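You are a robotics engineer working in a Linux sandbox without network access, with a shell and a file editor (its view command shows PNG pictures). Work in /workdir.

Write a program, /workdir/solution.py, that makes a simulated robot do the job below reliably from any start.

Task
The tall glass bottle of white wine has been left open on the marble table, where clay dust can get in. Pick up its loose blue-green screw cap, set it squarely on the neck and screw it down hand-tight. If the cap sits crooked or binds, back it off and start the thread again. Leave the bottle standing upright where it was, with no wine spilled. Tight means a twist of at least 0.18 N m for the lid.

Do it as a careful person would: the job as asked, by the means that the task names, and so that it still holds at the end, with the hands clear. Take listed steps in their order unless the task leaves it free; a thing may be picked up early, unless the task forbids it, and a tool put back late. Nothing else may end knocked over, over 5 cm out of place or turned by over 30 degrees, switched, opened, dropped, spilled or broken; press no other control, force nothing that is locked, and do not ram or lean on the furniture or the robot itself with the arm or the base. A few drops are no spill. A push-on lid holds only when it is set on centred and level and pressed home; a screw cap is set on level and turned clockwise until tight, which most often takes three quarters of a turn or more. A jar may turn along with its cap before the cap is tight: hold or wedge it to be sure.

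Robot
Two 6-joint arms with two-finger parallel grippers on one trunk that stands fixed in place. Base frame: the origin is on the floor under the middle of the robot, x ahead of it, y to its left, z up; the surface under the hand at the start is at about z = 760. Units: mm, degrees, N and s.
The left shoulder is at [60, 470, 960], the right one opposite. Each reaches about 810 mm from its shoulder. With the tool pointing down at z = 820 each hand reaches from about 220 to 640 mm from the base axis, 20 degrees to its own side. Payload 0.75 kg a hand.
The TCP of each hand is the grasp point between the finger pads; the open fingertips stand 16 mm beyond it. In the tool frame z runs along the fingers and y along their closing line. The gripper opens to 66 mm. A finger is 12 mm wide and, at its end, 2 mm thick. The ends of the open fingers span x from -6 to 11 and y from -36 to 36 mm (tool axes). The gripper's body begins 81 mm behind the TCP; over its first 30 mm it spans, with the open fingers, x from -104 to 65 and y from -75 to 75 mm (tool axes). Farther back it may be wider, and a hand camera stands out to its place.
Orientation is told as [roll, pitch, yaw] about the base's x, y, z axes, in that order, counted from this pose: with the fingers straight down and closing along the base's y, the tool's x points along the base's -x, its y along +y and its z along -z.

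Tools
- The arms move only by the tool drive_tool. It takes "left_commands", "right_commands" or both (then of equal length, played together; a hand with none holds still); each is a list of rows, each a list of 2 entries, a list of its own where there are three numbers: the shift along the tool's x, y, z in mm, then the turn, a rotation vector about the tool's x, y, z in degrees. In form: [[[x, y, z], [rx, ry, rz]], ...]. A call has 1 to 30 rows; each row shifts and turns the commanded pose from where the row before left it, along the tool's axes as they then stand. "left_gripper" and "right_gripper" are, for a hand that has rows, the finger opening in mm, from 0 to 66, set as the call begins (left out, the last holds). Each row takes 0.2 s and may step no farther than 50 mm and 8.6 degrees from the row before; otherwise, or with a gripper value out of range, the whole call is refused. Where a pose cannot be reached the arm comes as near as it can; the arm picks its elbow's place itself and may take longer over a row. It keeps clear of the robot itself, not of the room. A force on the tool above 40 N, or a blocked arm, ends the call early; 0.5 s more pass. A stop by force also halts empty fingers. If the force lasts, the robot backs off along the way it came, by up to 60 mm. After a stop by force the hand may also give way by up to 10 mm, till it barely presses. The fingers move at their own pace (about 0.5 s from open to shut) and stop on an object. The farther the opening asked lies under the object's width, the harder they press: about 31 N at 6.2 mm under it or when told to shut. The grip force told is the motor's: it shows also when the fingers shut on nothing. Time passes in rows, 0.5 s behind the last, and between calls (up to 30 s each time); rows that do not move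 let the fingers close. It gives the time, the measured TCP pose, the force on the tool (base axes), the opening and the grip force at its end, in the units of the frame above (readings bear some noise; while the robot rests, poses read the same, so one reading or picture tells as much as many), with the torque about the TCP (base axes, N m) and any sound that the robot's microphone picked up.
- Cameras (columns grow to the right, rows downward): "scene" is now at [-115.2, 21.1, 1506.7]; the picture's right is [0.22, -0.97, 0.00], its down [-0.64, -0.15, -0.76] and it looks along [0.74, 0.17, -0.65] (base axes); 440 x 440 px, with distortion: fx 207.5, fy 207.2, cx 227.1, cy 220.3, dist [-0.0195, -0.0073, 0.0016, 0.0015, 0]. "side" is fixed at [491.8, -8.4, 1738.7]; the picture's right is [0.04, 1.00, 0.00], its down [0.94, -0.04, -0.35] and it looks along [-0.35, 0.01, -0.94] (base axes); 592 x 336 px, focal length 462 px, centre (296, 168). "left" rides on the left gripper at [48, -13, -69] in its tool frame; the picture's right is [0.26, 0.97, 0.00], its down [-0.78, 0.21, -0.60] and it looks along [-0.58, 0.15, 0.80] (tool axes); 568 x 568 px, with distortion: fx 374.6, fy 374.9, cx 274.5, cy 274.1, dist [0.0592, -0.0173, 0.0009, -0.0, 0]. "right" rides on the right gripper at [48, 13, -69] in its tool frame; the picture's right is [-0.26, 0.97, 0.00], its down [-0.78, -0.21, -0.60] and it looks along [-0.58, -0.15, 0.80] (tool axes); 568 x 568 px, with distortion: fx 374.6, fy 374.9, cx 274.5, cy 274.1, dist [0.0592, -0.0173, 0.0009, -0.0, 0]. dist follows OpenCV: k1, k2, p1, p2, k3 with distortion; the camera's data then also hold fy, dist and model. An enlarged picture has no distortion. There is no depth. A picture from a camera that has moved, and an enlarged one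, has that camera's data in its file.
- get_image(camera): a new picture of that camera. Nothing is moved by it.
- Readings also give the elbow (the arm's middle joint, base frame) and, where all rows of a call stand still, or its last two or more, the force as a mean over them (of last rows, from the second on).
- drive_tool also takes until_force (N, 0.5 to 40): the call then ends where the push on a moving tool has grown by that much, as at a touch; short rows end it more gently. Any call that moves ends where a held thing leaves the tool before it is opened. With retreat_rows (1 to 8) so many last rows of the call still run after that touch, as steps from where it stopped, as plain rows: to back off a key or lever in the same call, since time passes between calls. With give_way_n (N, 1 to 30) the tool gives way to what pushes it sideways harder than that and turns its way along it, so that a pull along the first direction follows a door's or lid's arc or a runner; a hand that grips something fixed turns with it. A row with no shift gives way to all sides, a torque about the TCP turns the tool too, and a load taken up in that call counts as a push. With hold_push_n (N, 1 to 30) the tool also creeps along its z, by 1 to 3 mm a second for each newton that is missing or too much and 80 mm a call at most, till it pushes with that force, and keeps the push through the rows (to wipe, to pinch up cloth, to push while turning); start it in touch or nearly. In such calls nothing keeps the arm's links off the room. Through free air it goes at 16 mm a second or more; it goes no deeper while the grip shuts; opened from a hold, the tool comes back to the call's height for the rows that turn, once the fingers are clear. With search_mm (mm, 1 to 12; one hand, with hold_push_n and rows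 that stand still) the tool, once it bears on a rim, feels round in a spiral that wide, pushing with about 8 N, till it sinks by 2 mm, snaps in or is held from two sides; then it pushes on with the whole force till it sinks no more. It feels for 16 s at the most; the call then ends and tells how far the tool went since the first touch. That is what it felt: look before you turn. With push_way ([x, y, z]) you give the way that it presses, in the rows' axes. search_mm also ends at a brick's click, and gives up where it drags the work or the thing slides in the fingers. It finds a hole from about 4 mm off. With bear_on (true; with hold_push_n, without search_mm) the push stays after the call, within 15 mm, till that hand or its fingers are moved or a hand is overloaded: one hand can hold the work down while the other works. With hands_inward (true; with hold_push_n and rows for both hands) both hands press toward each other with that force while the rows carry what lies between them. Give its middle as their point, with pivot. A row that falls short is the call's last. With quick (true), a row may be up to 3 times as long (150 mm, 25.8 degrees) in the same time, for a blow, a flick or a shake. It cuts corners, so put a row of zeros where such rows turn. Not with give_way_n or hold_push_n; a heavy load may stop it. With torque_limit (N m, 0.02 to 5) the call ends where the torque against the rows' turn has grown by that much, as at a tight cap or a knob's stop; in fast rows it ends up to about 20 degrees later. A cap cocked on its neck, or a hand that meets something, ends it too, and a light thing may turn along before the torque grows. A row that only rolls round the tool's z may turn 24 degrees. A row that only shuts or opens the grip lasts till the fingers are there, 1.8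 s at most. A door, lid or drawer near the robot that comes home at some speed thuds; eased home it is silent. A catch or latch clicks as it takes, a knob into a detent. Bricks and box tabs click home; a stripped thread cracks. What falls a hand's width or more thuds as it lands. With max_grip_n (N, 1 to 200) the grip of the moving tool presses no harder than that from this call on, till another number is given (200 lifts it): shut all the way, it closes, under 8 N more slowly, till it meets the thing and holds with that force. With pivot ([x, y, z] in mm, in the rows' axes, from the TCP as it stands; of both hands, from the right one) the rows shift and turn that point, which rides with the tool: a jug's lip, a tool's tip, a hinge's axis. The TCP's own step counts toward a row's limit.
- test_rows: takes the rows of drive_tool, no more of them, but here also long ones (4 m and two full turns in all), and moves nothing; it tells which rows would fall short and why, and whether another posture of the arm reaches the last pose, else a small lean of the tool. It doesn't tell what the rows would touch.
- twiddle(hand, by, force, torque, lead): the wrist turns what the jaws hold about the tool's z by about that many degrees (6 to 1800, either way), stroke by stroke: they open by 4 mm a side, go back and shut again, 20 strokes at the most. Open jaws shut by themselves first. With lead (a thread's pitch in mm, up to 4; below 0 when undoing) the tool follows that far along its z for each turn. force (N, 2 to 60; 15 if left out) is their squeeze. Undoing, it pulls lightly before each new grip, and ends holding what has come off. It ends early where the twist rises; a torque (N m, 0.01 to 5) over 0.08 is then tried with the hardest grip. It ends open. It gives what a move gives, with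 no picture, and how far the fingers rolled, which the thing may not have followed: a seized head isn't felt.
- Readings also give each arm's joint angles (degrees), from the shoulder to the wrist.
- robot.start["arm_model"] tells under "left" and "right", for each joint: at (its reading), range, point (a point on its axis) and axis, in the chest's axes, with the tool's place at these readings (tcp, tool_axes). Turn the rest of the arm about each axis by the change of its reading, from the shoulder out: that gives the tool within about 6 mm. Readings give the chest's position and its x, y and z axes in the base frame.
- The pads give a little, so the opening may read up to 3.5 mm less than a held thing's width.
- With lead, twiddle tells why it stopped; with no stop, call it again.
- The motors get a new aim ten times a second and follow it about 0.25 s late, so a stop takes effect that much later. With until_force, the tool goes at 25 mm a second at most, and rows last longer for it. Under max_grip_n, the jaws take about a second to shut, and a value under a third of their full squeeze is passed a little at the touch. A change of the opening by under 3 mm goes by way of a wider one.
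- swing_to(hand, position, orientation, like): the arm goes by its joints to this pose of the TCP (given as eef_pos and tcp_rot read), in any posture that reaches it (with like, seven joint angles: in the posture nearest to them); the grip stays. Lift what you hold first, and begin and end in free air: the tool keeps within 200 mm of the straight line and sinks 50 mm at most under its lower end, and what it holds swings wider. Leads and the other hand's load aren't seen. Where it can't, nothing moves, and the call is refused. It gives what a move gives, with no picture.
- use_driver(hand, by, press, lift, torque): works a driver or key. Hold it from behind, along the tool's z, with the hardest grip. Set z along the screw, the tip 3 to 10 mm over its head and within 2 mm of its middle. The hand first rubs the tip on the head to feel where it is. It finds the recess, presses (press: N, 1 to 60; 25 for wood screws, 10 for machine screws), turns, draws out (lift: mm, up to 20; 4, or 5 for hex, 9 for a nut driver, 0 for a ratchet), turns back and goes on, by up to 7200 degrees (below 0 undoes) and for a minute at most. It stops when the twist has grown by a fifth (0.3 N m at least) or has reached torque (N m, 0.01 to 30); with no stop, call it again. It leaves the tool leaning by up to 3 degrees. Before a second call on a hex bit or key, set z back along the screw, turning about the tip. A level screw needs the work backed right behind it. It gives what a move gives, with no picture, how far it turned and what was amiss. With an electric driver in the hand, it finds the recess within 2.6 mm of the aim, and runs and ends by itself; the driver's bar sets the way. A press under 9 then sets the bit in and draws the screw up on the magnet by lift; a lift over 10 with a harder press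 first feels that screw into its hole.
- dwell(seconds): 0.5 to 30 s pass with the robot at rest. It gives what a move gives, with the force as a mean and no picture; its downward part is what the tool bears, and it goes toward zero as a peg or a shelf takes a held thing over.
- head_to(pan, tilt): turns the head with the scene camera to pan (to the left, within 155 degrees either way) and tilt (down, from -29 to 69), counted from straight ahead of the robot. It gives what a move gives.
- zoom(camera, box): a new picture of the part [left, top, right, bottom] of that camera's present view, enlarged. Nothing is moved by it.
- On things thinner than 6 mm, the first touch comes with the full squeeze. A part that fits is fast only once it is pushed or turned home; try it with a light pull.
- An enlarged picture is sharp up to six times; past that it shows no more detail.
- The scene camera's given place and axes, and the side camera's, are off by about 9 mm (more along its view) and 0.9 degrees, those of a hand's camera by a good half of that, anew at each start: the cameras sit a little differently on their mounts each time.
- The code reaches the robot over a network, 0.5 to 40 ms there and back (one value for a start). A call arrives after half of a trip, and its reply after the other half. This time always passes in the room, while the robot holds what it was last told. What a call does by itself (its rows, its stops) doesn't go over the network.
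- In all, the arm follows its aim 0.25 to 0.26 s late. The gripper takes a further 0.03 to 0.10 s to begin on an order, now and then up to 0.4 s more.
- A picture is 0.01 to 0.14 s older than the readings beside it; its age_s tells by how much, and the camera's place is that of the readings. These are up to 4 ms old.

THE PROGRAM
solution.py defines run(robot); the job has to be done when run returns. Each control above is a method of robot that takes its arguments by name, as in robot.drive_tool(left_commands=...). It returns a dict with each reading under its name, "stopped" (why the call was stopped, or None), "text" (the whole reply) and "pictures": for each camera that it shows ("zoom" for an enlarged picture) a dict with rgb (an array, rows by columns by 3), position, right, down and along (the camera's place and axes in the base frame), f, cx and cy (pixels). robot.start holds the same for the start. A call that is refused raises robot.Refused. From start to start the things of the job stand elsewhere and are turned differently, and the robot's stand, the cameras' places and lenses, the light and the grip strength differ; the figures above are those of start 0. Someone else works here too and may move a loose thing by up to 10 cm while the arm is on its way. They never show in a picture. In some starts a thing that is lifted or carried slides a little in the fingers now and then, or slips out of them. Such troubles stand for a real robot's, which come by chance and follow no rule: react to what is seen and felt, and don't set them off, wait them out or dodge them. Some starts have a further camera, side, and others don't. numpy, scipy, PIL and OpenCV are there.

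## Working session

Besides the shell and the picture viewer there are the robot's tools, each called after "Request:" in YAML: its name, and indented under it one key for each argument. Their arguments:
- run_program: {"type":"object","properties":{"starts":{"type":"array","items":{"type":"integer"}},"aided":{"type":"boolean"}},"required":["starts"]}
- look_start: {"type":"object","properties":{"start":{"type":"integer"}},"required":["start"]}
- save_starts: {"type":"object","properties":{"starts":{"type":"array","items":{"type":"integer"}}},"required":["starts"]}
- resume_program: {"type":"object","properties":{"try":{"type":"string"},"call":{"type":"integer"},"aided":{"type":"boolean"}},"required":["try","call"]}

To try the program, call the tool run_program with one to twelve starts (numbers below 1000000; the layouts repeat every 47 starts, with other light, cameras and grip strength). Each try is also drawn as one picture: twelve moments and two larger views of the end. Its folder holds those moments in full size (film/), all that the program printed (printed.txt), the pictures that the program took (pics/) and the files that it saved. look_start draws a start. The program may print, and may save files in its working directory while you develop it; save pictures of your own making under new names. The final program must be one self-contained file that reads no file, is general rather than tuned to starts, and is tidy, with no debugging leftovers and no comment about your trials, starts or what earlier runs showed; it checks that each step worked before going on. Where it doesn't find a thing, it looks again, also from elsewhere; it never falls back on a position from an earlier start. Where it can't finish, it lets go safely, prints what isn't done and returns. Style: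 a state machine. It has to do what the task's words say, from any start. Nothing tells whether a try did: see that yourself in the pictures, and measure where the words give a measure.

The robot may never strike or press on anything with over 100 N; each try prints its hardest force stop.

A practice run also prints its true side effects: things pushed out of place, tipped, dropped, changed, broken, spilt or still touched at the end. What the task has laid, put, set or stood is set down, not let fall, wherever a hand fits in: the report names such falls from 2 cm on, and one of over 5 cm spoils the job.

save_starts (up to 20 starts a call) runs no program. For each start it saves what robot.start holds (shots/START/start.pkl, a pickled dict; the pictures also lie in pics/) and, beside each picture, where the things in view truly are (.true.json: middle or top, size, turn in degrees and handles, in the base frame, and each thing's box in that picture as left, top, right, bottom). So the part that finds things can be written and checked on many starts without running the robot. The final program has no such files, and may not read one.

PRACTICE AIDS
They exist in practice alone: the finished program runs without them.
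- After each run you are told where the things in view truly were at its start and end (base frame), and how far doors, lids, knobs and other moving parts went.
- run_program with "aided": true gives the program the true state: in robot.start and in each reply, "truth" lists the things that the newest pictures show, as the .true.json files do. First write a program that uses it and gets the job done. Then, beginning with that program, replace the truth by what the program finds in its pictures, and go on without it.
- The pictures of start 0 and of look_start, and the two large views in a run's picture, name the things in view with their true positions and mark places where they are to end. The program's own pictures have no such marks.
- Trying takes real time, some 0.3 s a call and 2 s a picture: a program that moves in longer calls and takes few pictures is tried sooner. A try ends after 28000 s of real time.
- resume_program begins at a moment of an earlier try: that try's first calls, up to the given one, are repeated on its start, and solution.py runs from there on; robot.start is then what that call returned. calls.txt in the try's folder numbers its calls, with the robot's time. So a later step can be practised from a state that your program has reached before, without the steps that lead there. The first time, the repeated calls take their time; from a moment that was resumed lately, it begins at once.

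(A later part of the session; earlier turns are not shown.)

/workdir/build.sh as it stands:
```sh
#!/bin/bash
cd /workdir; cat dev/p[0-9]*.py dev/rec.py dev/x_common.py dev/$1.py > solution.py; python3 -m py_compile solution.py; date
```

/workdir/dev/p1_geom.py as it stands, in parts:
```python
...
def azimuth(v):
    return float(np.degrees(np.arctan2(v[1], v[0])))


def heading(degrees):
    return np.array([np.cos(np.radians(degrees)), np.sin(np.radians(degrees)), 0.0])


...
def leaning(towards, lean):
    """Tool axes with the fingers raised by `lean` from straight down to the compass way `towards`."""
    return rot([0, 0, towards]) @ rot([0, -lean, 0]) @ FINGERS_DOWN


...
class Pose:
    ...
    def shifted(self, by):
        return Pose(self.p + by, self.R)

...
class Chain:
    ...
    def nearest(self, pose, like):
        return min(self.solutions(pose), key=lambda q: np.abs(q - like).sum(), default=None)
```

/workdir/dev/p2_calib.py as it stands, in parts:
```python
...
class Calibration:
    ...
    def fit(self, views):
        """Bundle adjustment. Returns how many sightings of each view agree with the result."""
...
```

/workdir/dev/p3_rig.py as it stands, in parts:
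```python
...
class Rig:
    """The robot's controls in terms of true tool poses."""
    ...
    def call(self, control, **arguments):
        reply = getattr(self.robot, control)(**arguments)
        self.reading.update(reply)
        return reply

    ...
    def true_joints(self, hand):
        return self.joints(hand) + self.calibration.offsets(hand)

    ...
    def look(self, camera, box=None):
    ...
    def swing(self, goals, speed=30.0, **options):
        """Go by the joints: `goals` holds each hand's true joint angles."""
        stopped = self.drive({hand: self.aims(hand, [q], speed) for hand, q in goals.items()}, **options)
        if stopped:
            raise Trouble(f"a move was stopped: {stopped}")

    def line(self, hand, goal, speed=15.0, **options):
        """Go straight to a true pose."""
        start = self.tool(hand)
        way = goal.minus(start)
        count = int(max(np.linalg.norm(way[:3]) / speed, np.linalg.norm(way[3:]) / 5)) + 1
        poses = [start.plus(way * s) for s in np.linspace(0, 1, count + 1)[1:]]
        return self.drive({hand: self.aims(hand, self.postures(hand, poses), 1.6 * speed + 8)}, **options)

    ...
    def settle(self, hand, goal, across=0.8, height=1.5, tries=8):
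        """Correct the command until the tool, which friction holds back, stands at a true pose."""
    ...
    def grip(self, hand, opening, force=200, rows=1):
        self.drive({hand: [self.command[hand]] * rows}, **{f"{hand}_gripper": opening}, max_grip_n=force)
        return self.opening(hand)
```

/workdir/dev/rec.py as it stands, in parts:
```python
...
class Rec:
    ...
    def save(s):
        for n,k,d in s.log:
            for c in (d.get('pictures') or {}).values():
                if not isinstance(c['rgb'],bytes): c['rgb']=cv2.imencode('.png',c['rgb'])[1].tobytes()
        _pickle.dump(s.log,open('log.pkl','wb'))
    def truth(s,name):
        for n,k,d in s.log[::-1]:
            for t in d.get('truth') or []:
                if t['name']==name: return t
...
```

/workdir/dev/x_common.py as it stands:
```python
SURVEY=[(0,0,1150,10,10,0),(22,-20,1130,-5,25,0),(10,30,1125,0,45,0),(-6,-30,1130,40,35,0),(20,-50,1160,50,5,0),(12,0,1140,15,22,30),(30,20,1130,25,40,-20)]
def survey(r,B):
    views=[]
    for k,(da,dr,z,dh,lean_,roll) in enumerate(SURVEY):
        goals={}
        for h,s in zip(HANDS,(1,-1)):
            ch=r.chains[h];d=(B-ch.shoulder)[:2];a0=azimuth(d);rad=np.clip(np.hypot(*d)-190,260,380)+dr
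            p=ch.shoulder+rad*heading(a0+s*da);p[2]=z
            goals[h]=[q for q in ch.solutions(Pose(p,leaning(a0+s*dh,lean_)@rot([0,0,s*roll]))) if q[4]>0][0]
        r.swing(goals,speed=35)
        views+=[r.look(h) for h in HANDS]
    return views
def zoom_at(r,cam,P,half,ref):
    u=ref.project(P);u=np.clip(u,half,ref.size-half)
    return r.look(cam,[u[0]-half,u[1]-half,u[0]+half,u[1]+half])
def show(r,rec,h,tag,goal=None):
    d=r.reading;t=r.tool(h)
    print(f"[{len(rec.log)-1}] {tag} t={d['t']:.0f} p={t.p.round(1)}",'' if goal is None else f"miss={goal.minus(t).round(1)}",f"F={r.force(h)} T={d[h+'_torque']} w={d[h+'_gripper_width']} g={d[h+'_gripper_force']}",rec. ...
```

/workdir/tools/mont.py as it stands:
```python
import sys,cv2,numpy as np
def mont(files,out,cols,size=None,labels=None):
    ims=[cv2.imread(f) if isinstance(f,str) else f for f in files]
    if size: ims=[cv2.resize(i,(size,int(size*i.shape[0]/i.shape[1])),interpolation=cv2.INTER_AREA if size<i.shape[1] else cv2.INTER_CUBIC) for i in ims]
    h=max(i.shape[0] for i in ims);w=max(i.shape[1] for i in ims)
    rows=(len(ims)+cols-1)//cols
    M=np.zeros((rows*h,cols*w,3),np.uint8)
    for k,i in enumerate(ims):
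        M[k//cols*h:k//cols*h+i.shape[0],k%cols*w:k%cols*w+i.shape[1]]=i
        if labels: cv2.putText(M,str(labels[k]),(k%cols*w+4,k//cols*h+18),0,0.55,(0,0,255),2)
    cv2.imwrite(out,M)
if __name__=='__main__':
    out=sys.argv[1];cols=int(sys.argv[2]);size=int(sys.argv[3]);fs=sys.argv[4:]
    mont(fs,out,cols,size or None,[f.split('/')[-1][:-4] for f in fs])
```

View /workdir/out/a.png

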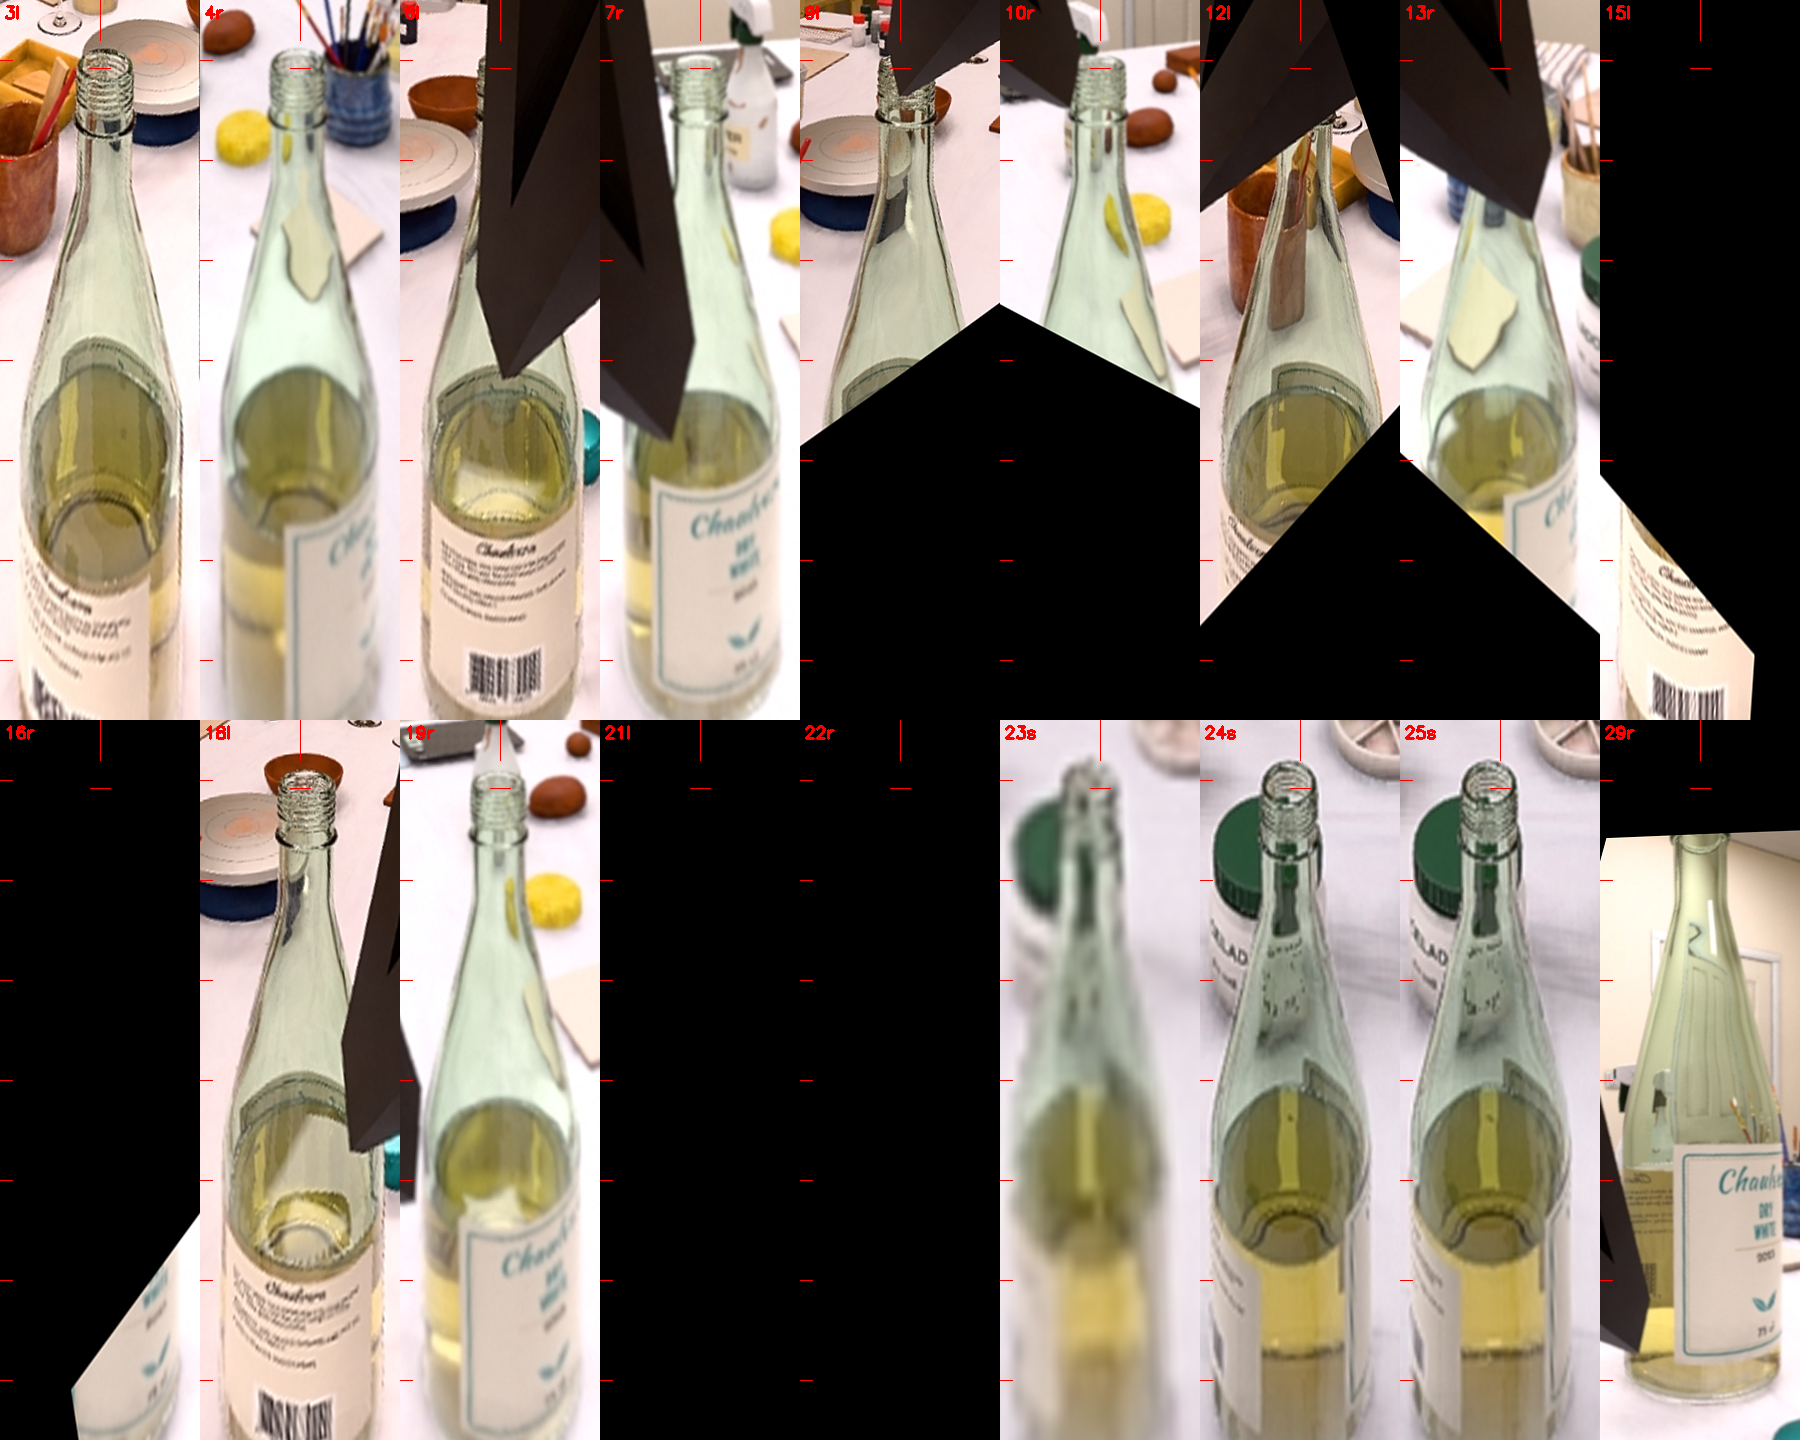

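```bash
cd /workdir; cat >> dev/x_common.py <<'E'
def prep(r,rec):
    B=np.array(rec.truth('white wine bottle')['centre']);B[2]=1056
    C=np.array([370,-70,772.]) if rec.truth('lid') is None else np.array(rec.truth('lid')['centre'])
    r.call('head_to',pan=5,tilt=47)
    V=survey(r,B)
    sc=r.look('scene')
    V+=[zoom_at(r,'scene',[520,y,850],70,sc) for y in (120,-150)]
    n=r.calibration.fit(V);print(n);print(r.calibration.values.round(3).tolist())
    return B,C,sc
E
cat > dev/e5.py <<'E'
def run(robot):
    rec=Rec(robot);r=Rig(rec)
    try:
        B,C,sc=prep(r,rec)
        h='right';az=azimuth(C-r.chains[h].shoulder);R=leaning(az,45)
        G=Pose(C+[0,0,4]-6*R[:,2],R)
        r.swing({h:r.chains[h].nearest(G.shifted([0,0,120]-100*R[:,2]),r.true_joints(h))})
        g=G.shifted([0,0,30]);r.line(h,g);r.settle(h,g,1,3);show(r,rec,h,'above',g);v=r.look(h)
        r.line(h,G.shifted([0,0,12]),speed=6);show(r,rec,h,'down',G);r.settle(h,G);show(r,rec,h,'at',G);v=r.look(h)
        r.grip(h,0,rows=5);show(r,rec,h,'shut',G);v=r.look(h)
        r.line(h,G.shifted([0,0,50]));show(r,rec,h,'lift');v=r.look(h)
        az=azimuth(B-r.chains[h].shoulder);R=leaning(az,45)
        r.line(h,G.shifted([0,0,130]-40*heading(az)))
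        r.swing({h:r.chains[h].nearest(Pose(B+[0,0,60]-100*heading(az),R),[50,0,90,0,40,0])});show(r,rec,h,'up')
        h='left';az2=azimuth(B-r.chains[h].shoulder);R2=leaning(az2,90)
        for back in (120,0):
            g=Pose(B-[0,0,45]-back*R2[:,2],R2)
            if back==120: r.swing({h:r.chains[h].nearest(g,[50,0,90,0,-40,0])})
            r.line(h,g)
        r.settle(h,g);show(r,rec,h,'neck',g);v=r.look(h)
        r.grip(h,0,rows=5);show(r,rec,h,'held',g);v=r.look(h)
        h='right';g=Pose(B+[0,0,16+25]-6*R[:,2],R);r.line(h,g);r.settle(h,g);show(r,rec,h,'hover',g)
        r.look(h);r.look('left');zoom_at(r,'scene',B,37,sc);show(r,rec,h,'hover',g)
    finally: rec.save()
E
./build.sh e5
```

```text
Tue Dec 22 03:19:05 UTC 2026
```

Request:
run_program:
  starts: [0]
  aided: true

```text
start 0: the program ran to its end; ended at 58 s after 64 calls; force stops 0; side effects: wine bottle is still touched; wine bottle/cap is still touched; picture: runs/009_start0/film.png
truly, at the start (base frame, mm): white wine bottle middle [389.0, 41.0, 908.0], turned 18.0 degrees; lid middle [370.0, -70.0, 772.0], turned -180.0 degrees; glaze jar lid middle [580.0, 70.0, 844.0], turned -90.0 degrees; stirring stick middle [579.0, -80.0, 853.0], turned -177.0 degrees; glaze brush middle [571.0, -70.0, 854.0], turned -174.0 degrees
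truly, at the end (base frame, mm): white wine bottle middle [390.0, 41.0, 908.0], turned 18.0 degrees; lid middle [389.0, 43.0, 1093.0], turned -175.0 degrees; glaze jar lid middle [580.0, 70.0, 844.0], turned -90.0 degrees; stirring stick middle [579.0, -80.0, 853.0], turned -177.0 degrees; glaze brush middle [571.0, -70.0, 854.0], turned -174.0 degrees; glaze jar middle [580.0, 70.0, 804.0], turned -90.0 degrees; brush beaker middle [600.0, -70.0, 808.0], turned -180.0 degrees; bisque tile middle [550.0, 220.0, 764.0], turned -176.0 degrees; round paintbrush middle [715.0, 166.0, 827.0], turned 175.0 degrees; round-end wooden modelling tool middle [725.0, 161.0, 832.0], turned -159.0 degrees; wedge-end wooden modelling tool middle [738.0, 164.0, 837.0], turned 177.0 degrees; pointed wooden modelling tool middle [721.0, 214.0, 842.0], turned -153.0 degrees; pointed wooden modelling tool middle [731.0, 209.0, 833.0], turned -173.0 degrees; slant-end wooden modelling tool middle [747.0, 205.0, 847.0], turned -150.0 degrees; tool mug middle [730.0, 197.0, 800.0], turned 64.0 degrees; mop paintbrush middle [700.0, 279.0, 829.0], turned -162.0 degrees
truly, parts that move: small spray bottle trigger turns from 0 (shut) to 20 (open) degrees: -0 at the start, -0 to -0 on the way, -0 at the end; banding wheel top turns from 0 (shut) to 360 (open) degrees: 0 at the start, 0 to 0 on the way, 0 at the end
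[ 51  64  81  90  54 103  27  25  40  57  86 120  50  61  39  29]
[-0.809, -0.077, -0.923, 1.216, 2.851, 2.492, -1.828, -0.764, 1.907, -0.01, -0.389, -0.191, 0.637, -0.598, 0.012, -0.314, -2.016, -0.896, -2.112, 2.906, 0.834, -0.165, -0.736, -0.357, 5.563, 11.507, 2.032, 0.76, -0.816, -0.771]
[28] above t=24 p=[368.  -72.9 810.2] miss=[-0.6 -0.5  0.  -0.2 -0.   0.1] F=[-5.7 -9.6  6.9] T=[-0.36, 0.33, -0.03] w=65.9 g=0.2 B([389 41 908.0] yaw 18 tilt 0 ) C([370 -70 772.0] yaw -180 tilt 0 ) 
[30] down t=25 p=[367.3 -72.7 797.1] miss=[  0.1  -0.7 -16.9  -0.2  -0.3   0. ] F=[-4.7 -5.3  6.7] T=[-0.32, 0.3, -0.03] w=65.9 g=0.1 B([389 41 908.0] yaw 18 tilt 0 ) C([370 -70 772.0] yaw -180 tilt 0 ) 
[38] at t=32 p=[369.  -71.8 782.4] miss=[-1.6 -1.5 -2.1 -0.2  0.8 -0.4] F=[-1.8 -5.  12.7] T=[-0.07, -0.56, 0.01] w=65.8 g=0.0 B([389 41 908.0] yaw 18 tilt 0 ) C([370 -70 772.0] yaw -180 tilt 0 ) 
[40] shut t=33 p=[377.2 -78.1 782.3] miss=[-9.8  4.7 -2.1 -0.5  0.5  1.3] F=[ 2.8 -7.1 12.7] T=[0.12, -0.51, 0.02] w=32.3 g=31.3 B([389 41 908.0] yaw 18 tilt 0 ) C([378 -75 777.0] yaw 176 tilt 6 ) 
[42] lift t=35 p=[367.5 -74.2 820.5]  F=[ 7.1  8.6 -9.6] T=[0.34, -0.2, -0.01] w=32.1 g=30.7 B([389 41 908.0] yaw 18 tilt 0 ) C([369 -71 815.0] yaw 177 tilt 6 ) 
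[45] up t=41 p=[ 334.5  -44.6 1098.1]  F=[ 0.1 -1.4 -9.2] T=[0.32, -0.13, 0.03] w=31.3 g=31.1 B([389 41 908.0] yaw 18 tilt 0 ) C([337 -38 1092.0] yaw -175 tilt 1 ) 
[49] neck t=48 p=[ 389.6   40.9 1012.2] miss=[-0.6  0.1 -1.2 -0.  -0.3 -0.1] F=[-8.4 11.   2.6] T=[-0.33, -0.26, -0.01] w=66.0 g=0.0 B([389 41 908.0] yaw 18 tilt 0 ) C([336 -37 1097.0] yaw -175 tilt 1 ) 
[51] held t=50 p=[ 389.2   39.4 1011.1] miss=[-0.2  1.6 -0.1 -0.1 -0.2  0.1] F=[-7.1  7.6  5. ] T=[0.29, 0.23, 0.09] w=25.1 g=31.7 B([390 42 908.0] yaw 18 tilt 1 ) C([336 -37 1097.0] yaw -175 tilt 1 ) 
[61] hover t=58 p=[ 386.1   37.  1100.1] miss=[ 0.6  0.5  1.1  0.5 -0.1 -0.1] F=[ -9.7 -16.8  -7.7] T=[-0.18, 0.18, 0.01] w=31.3 g=31.1 B([390 41 908.0] yaw 18 tilt 1 ) C([389 43 1093.0] yaw -175 tilt 1 ) 
[64] hover t=58 p=[ 386.1   37.  1100.1] miss=[ 0.6  0.5  1.1  0.5 -0.1 -0.1] F=[ -9.7 -16.8  -7.7] T=[-0.18, 0.18, 0.01] w=31.3 g=31.1 B([390 41 908.0] yaw 18 tilt 1 ) C([389 43 1093.0] yaw -175 tilt 1 )
```

```bash
cd /workdir; P=runs/009_start0/pics; python3 tools/mont.py out/a.png 3 0 $(ls $P/*.png | tail -9)
```

```text
(no output)
```

View /workdir/out/a.png

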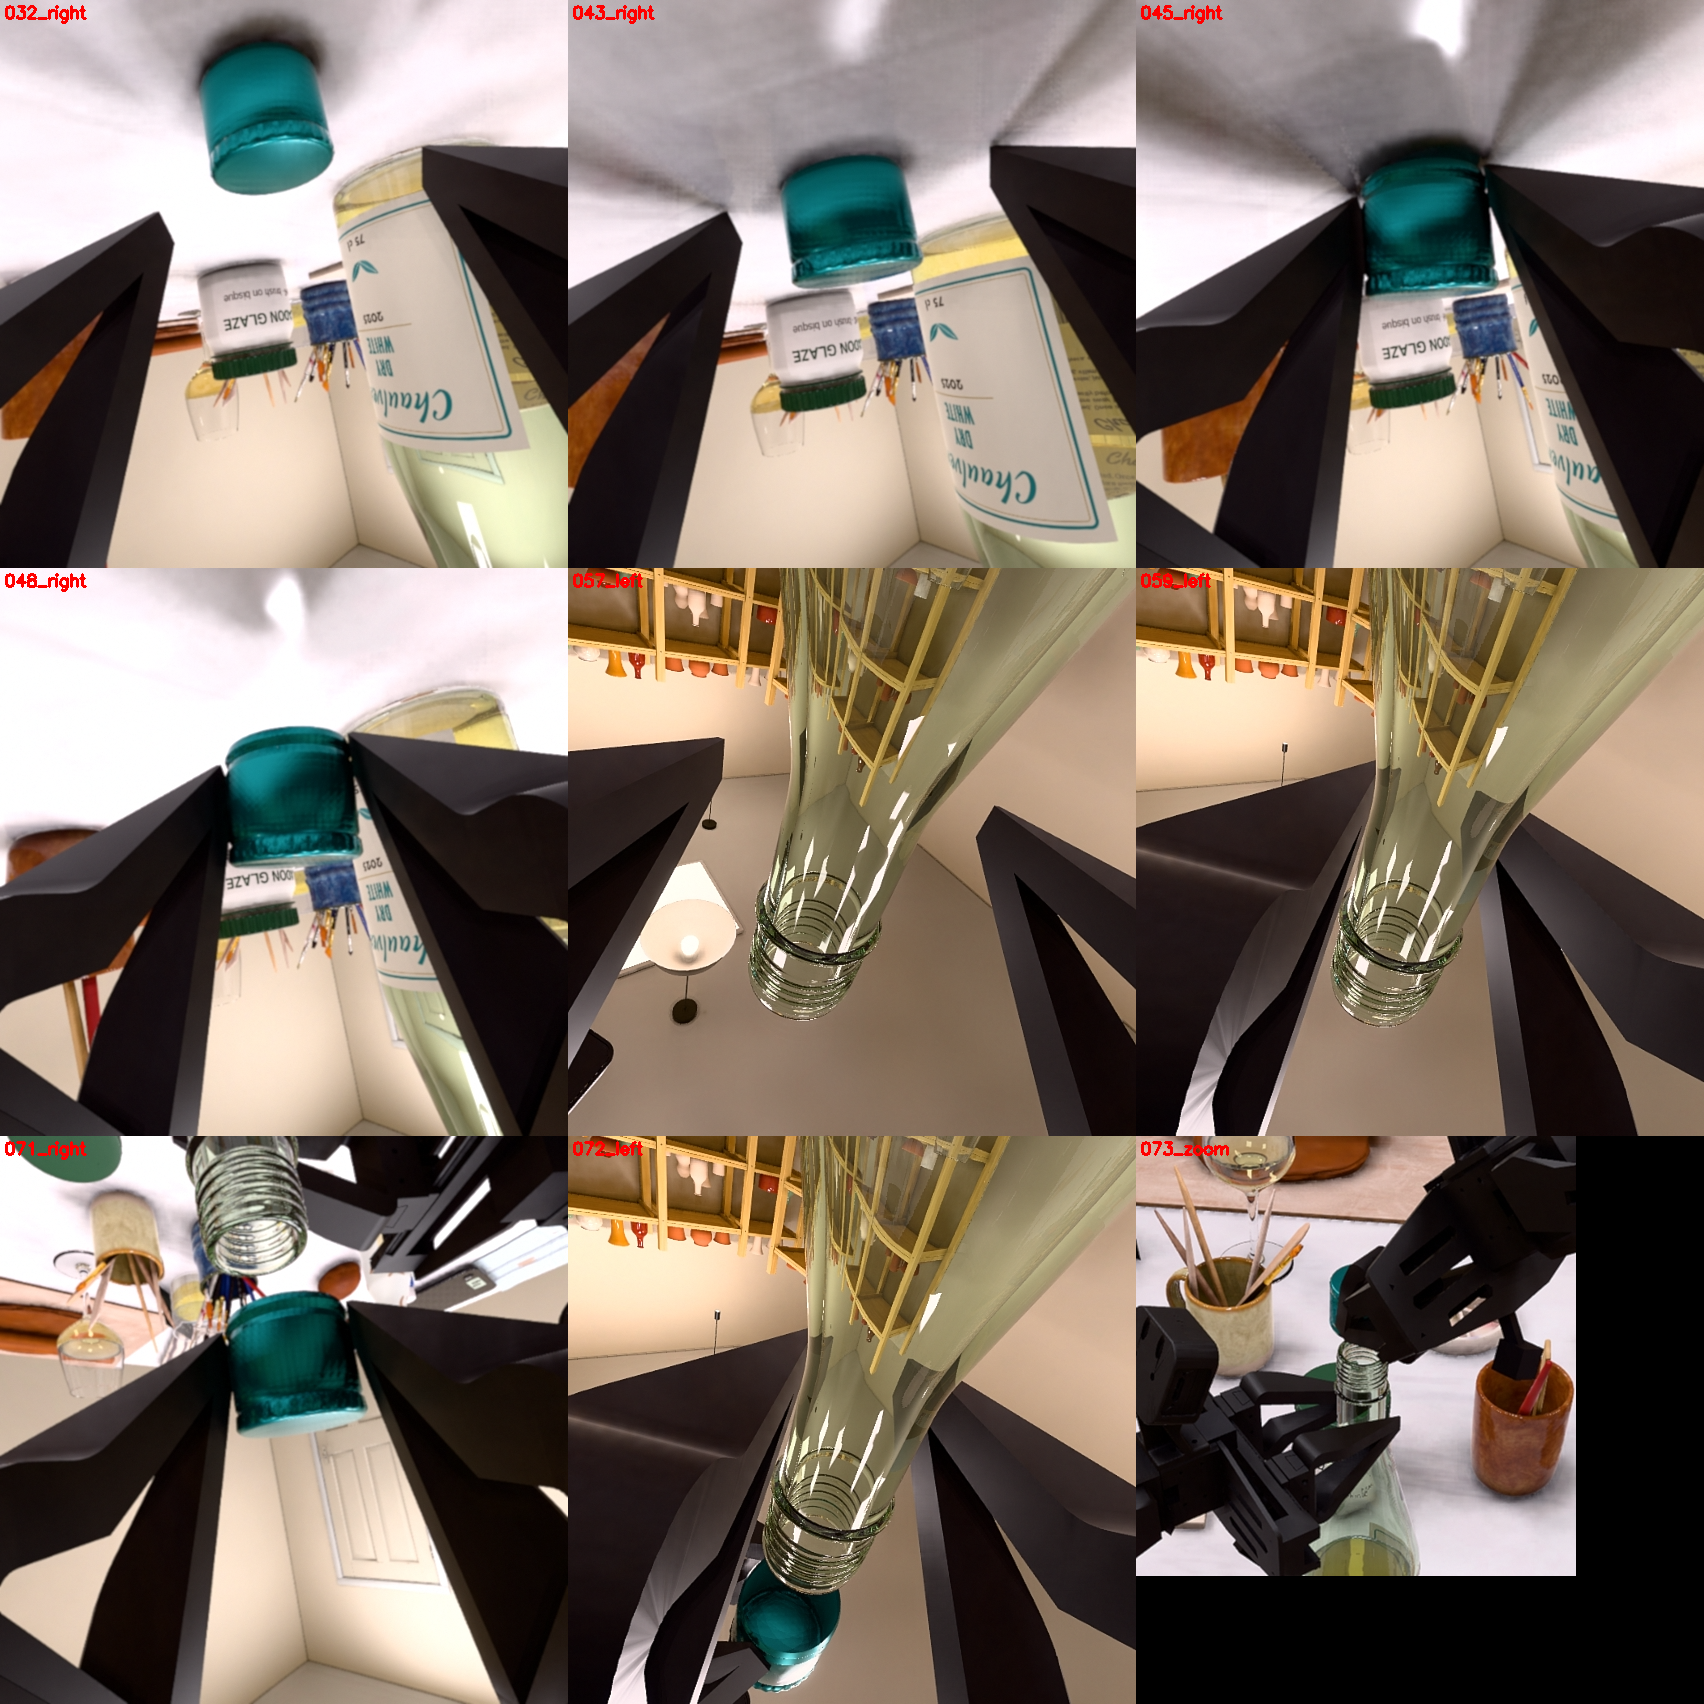

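```bash
cd /workdir && ls && cat build.sh && wc -l dev/*.py && cat dev/p1_geom.py
```

```text
__pycache__
build.sh
dev
out
pics
runs
shots
solution.py
start0
tools
#!/bin/bash
cd /workdir; cat dev/p[0-9]*.py dev/rec.py dev/x_common.py dev/$1.py > solution.py; python3 -m py_compile solution.py; date
   34 dev/e1.py
   17 dev/e2.py
   16 dev/e3.py
   30 dev/e4.py
   24 dev/e5.py
   68 dev/lib0.py
  189 dev/p1_geom.py
  144 dev/p2_calib.py
  131 dev/p3_rig.py
   26 dev/rec.py
   27 dev/x_common.py
  706 total
import itertools
from dataclasses import dataclass, field

import cv2
import numpy as np
from scipy import ndimage, sparse
from scipy.optimize import least_squares
from scipy.spatial.transform import Rotation

UP = np.array([0.0, 0.0, 1.0])
FINGERS_DOWN = np.diag([-1.0, 1.0, -1.0])
JOINTS = [0, 1, 3, 4, 5, 6]
HANDS = ("left", "right")


# ---------------------------------------------------------------- geometry

def unit(v):
    v = np.asarray(v, float)
    return v / np.maximum(np.linalg.norm(v, axis=-1, keepdims=True), 1e-12)


def rot(vector):
    """Rotation matrix of a rotation vector in degrees."""
    return cv2.Rodrigues(np.radians(np.asarray(vector, float)))[0]


def rotvec(matrix):
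    return Rotation.from_matrix(matrix).as_rotvec(degrees=True)


def angle_between(a, b):
    return float(np.degrees(np.arccos(np.clip(unit(a) @ unit(b), -1, 1))))


def azimuth(v):
    return float(np.degrees(np.arctan2(v[1], v[0])))


def heading(degrees):
    return np.array([np.cos(np.radians(degrees)), np.sin(np.radians(degrees)), 0.0])


def wrap(degrees):
    return (degrees + 180.0) % 360.0 - 180.0


def leaning(towards, lean):
    """Tool axes with the fingers raised by `lean` from straight down to the compass way `towards`."""
    return rot([0, 0, towards]) @ rot([0, -lean, 0]) @ FINGERS_DOWN


def skew(v):
    out = np.zeros(v.shape[:-1] + (3, 3))
    out[..., 0, 1], out[..., 0, 2], out[..., 1, 2] = -v[..., 2], v[..., 1], -v[..., 0]
    return out - np.swapaxes(out, -1, -2)


@dataclass
class Pose:
    p: np.ndarray
    R: np.ndarray

    def __mul__(self, other):
        return Pose(self.p + self.R @ other.p, self.R @ other.R)

    def inverse(self):
        return Pose(-self.R.T @ self.p, self.R.T)

    def outer(self, points):
        return np.asarray(points, float) @ self.R.T + self.p

    def inner(self, points):
        return (np.asarray(points, float) - self.p) @ self.R

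    def shifted(self, by):
        return Pose(self.p + by, self.R)

    def turned(self, vector, about):
        turn = rot(vector)
        return Pose(about + turn @ (self.p - about), turn @ self.R)

    def minus(self, other):
        """Shift (mm) and turn (degrees), in base axes, that lead from `other` to this pose."""
        return np.r_[self.p - other.p, rotvec(self.R @ other.R.T)]

    def plus(self, step):
        return Pose(self.p + step[:3], rot(step[3:]) @ self.R)


class View:
    """A picture with its lens and the pose of its camera."""

    def __init__(self, camera, picture, joints=None):
        self.camera, self.joints, self.rgb = camera, joints, picture["rgb"]
        self.f = float(picture["f"])
        self.K = np.array([[self.f, 0, picture["cx"] - 0.5],
                           [0, picture.get("fy", self.f), picture["cy"] - 0.5], [0, 0, 1]])
        self.dist = np.array(picture.get("dist", np.zeros(5)), float)
        u, _, vt = np.linalg.svd(np.array([picture["right"], picture["down"], picture["along"]]).T)
        self.told = self.pose = Pose(np.array(picture["position"], float), u @ vt)
        self.size = np.array(self.rgb.shape[1::-1])

    def project(self, points):
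        """Pixels of base-frame points; what lies far outside the lens's field lands far off the picture."""
        local = self.pose.inner(points)
        x = local[..., :2] / np.maximum(local[..., 2:], 1e-3)
        r2 = np.minimum((x * x).sum(-1, keepdims=True), 2.5)
        k1, k2, p1, p2, k3 = self.dist
        tangential = np.array([p2, p1])
        x = x * (1 + r2 * (k1 + r2 * (k2 + r2 * k3)) + 2 * np.clip(x @ tangential, -0.1, 0.1)[..., None]) + r2 * tangential
        return np.clip(x * self.K.diagonal()[:2] + self.K[:2, 2], -3e4, 3e4)

    def normalised(self, pixels):
        return cv2.undistortPoints(np.asarray(pixels, float).reshape(-1, 1, 2), self.K, self.dist)[:, 0]

    def rays(self, pixels):
        x = self.normalised(pixels)
        return unit(np.c_[x, np.ones(len(x))] @ self.pose.R.T)

    def at_height(self, pixel, z):
        ray = self.rays(pixel)[0]
        return self.pose.p + ray * (z - self.pose.p[2]) / min(ray[2], -1e-3)

    def shows(self, pixels, margin=0):
        return ((pixels >= margin) & (pixels <= self.size - 1 - margin)).all(-1)

    def scale(self, point):
        """Pixels per mm at a point."""
        return self.f / max(self.pose.inner(point)[2], 1.0)


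class Chain:
    """Kinematics of one arm: three joints that place the wrist and three that meet in it."""

    def __init__(self, model, chest):
        self.axes = unit(np.array(model["axis"])[JOINTS] @ chest.R.T)
        self.points = chest.outer(np.array(model["point"])[JOINTS])
        self.home = chest * Pose(np.array(model["tcp"]), Rotation.from_matrix(np.array(model["tool_axes"]).T).as_matrix())
        self.home, self.axes, self.points = self.frames(-np.array(model["at"])[JOINTS])
        self.limits = np.array(model["range"])[JOINTS]
        self.shoulder, elbow, wrist = self.points[[1, 2, 4]]
        self.upper, self.fore = np.linalg.norm(elbow - self.shoulder), np.linalg.norm(wrist - elbow)
        self.hand = np.linalg.norm(self.home.p - wrist)
        self.crook = angle_between(elbow - self.shoulder, wrist - elbow)

    def frames(self, q):
        """The tool's pose and each joint's axis and point at the joint angles q."""
        link, axes, points = Pose(np.zeros(3), np.eye(3)), [], []
        for axis, point, angle in zip(self.axes, self.points, q):
            axes.append(link.R @ axis)
            points.append(link.outer(point))
            turn = rot(axis * angle)
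            link = link * Pose(point - turn @ point, turn)
        return link * self.home, np.array(axes), np.array(points)

    def pose(self, q):
        return self.frames(q)[0]

    def jacobian(self, q, at=None):
        tool, axes, points = self.frames(q)
        return np.r_[np.radians(np.cross(axes, (tool.p if at is None else at) - points)).T, axes.T]

    def spare_reach(self, pose):
        return self.upper + self.fore - np.linalg.norm(pose.p - self.hand * pose.R[:, 2] - self.shoulder)

    def solutions(self, pose):
        """Elbow-up joint angles for a pose: one set for each way of bending the wrist."""
        reach = pose.p - self.hand * pose.R[:, 2] - self.shoulder
        span = np.linalg.norm(reach)
        if not 100 < span < self.upper + self.fore:
            return []
        at_shoulder, at_wrist = (np.degrees(np.arccos((a * a + span * span - b * b) / (2 * a * span)))
                                 for a, b in ((self.upper, self.fore), (self.fore, self.upper)))
        q = np.zeros(6)
        q[:3] = (azimuth(reach) * self.axes[0, 2], angle_between(reach, UP) - at_shoulder - self.crook,
                 at_shoulder + at_wrist + self.crook)
        straight, axes, _ = self.frames(q)
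        basis = np.array([np.cross(axes[4], axes[3]), axes[4], axes[3]]).T
        turn = basis.T @ pose.R @ straight.R.T @ basis
        roll, bend, spin = np.degrees([np.arctan2(turn[1, 2], turn[0, 2]), np.arccos(np.clip(turn[2, 2], -1, 1)),
                                       np.arctan2(turn[2, 1], -turn[2, 0])])
        sense = np.sign(axes[3] @ axes[5])
        both = [np.r_[q[:3], wrap(np.array([roll + flip, side * bend, sense * (spin + flip)]))]
                for side, flip in ((1, 0), (-1, 180))]
        return [s for s in both if (s > self.limits[:, 0] + 3).all() and (s < self.limits[:, 1] - 3).all()]

    def nearest(self, pose, like):
        return min(self.solutions(pose), key=lambda q: np.abs(q - like).sum(), default=None)
```

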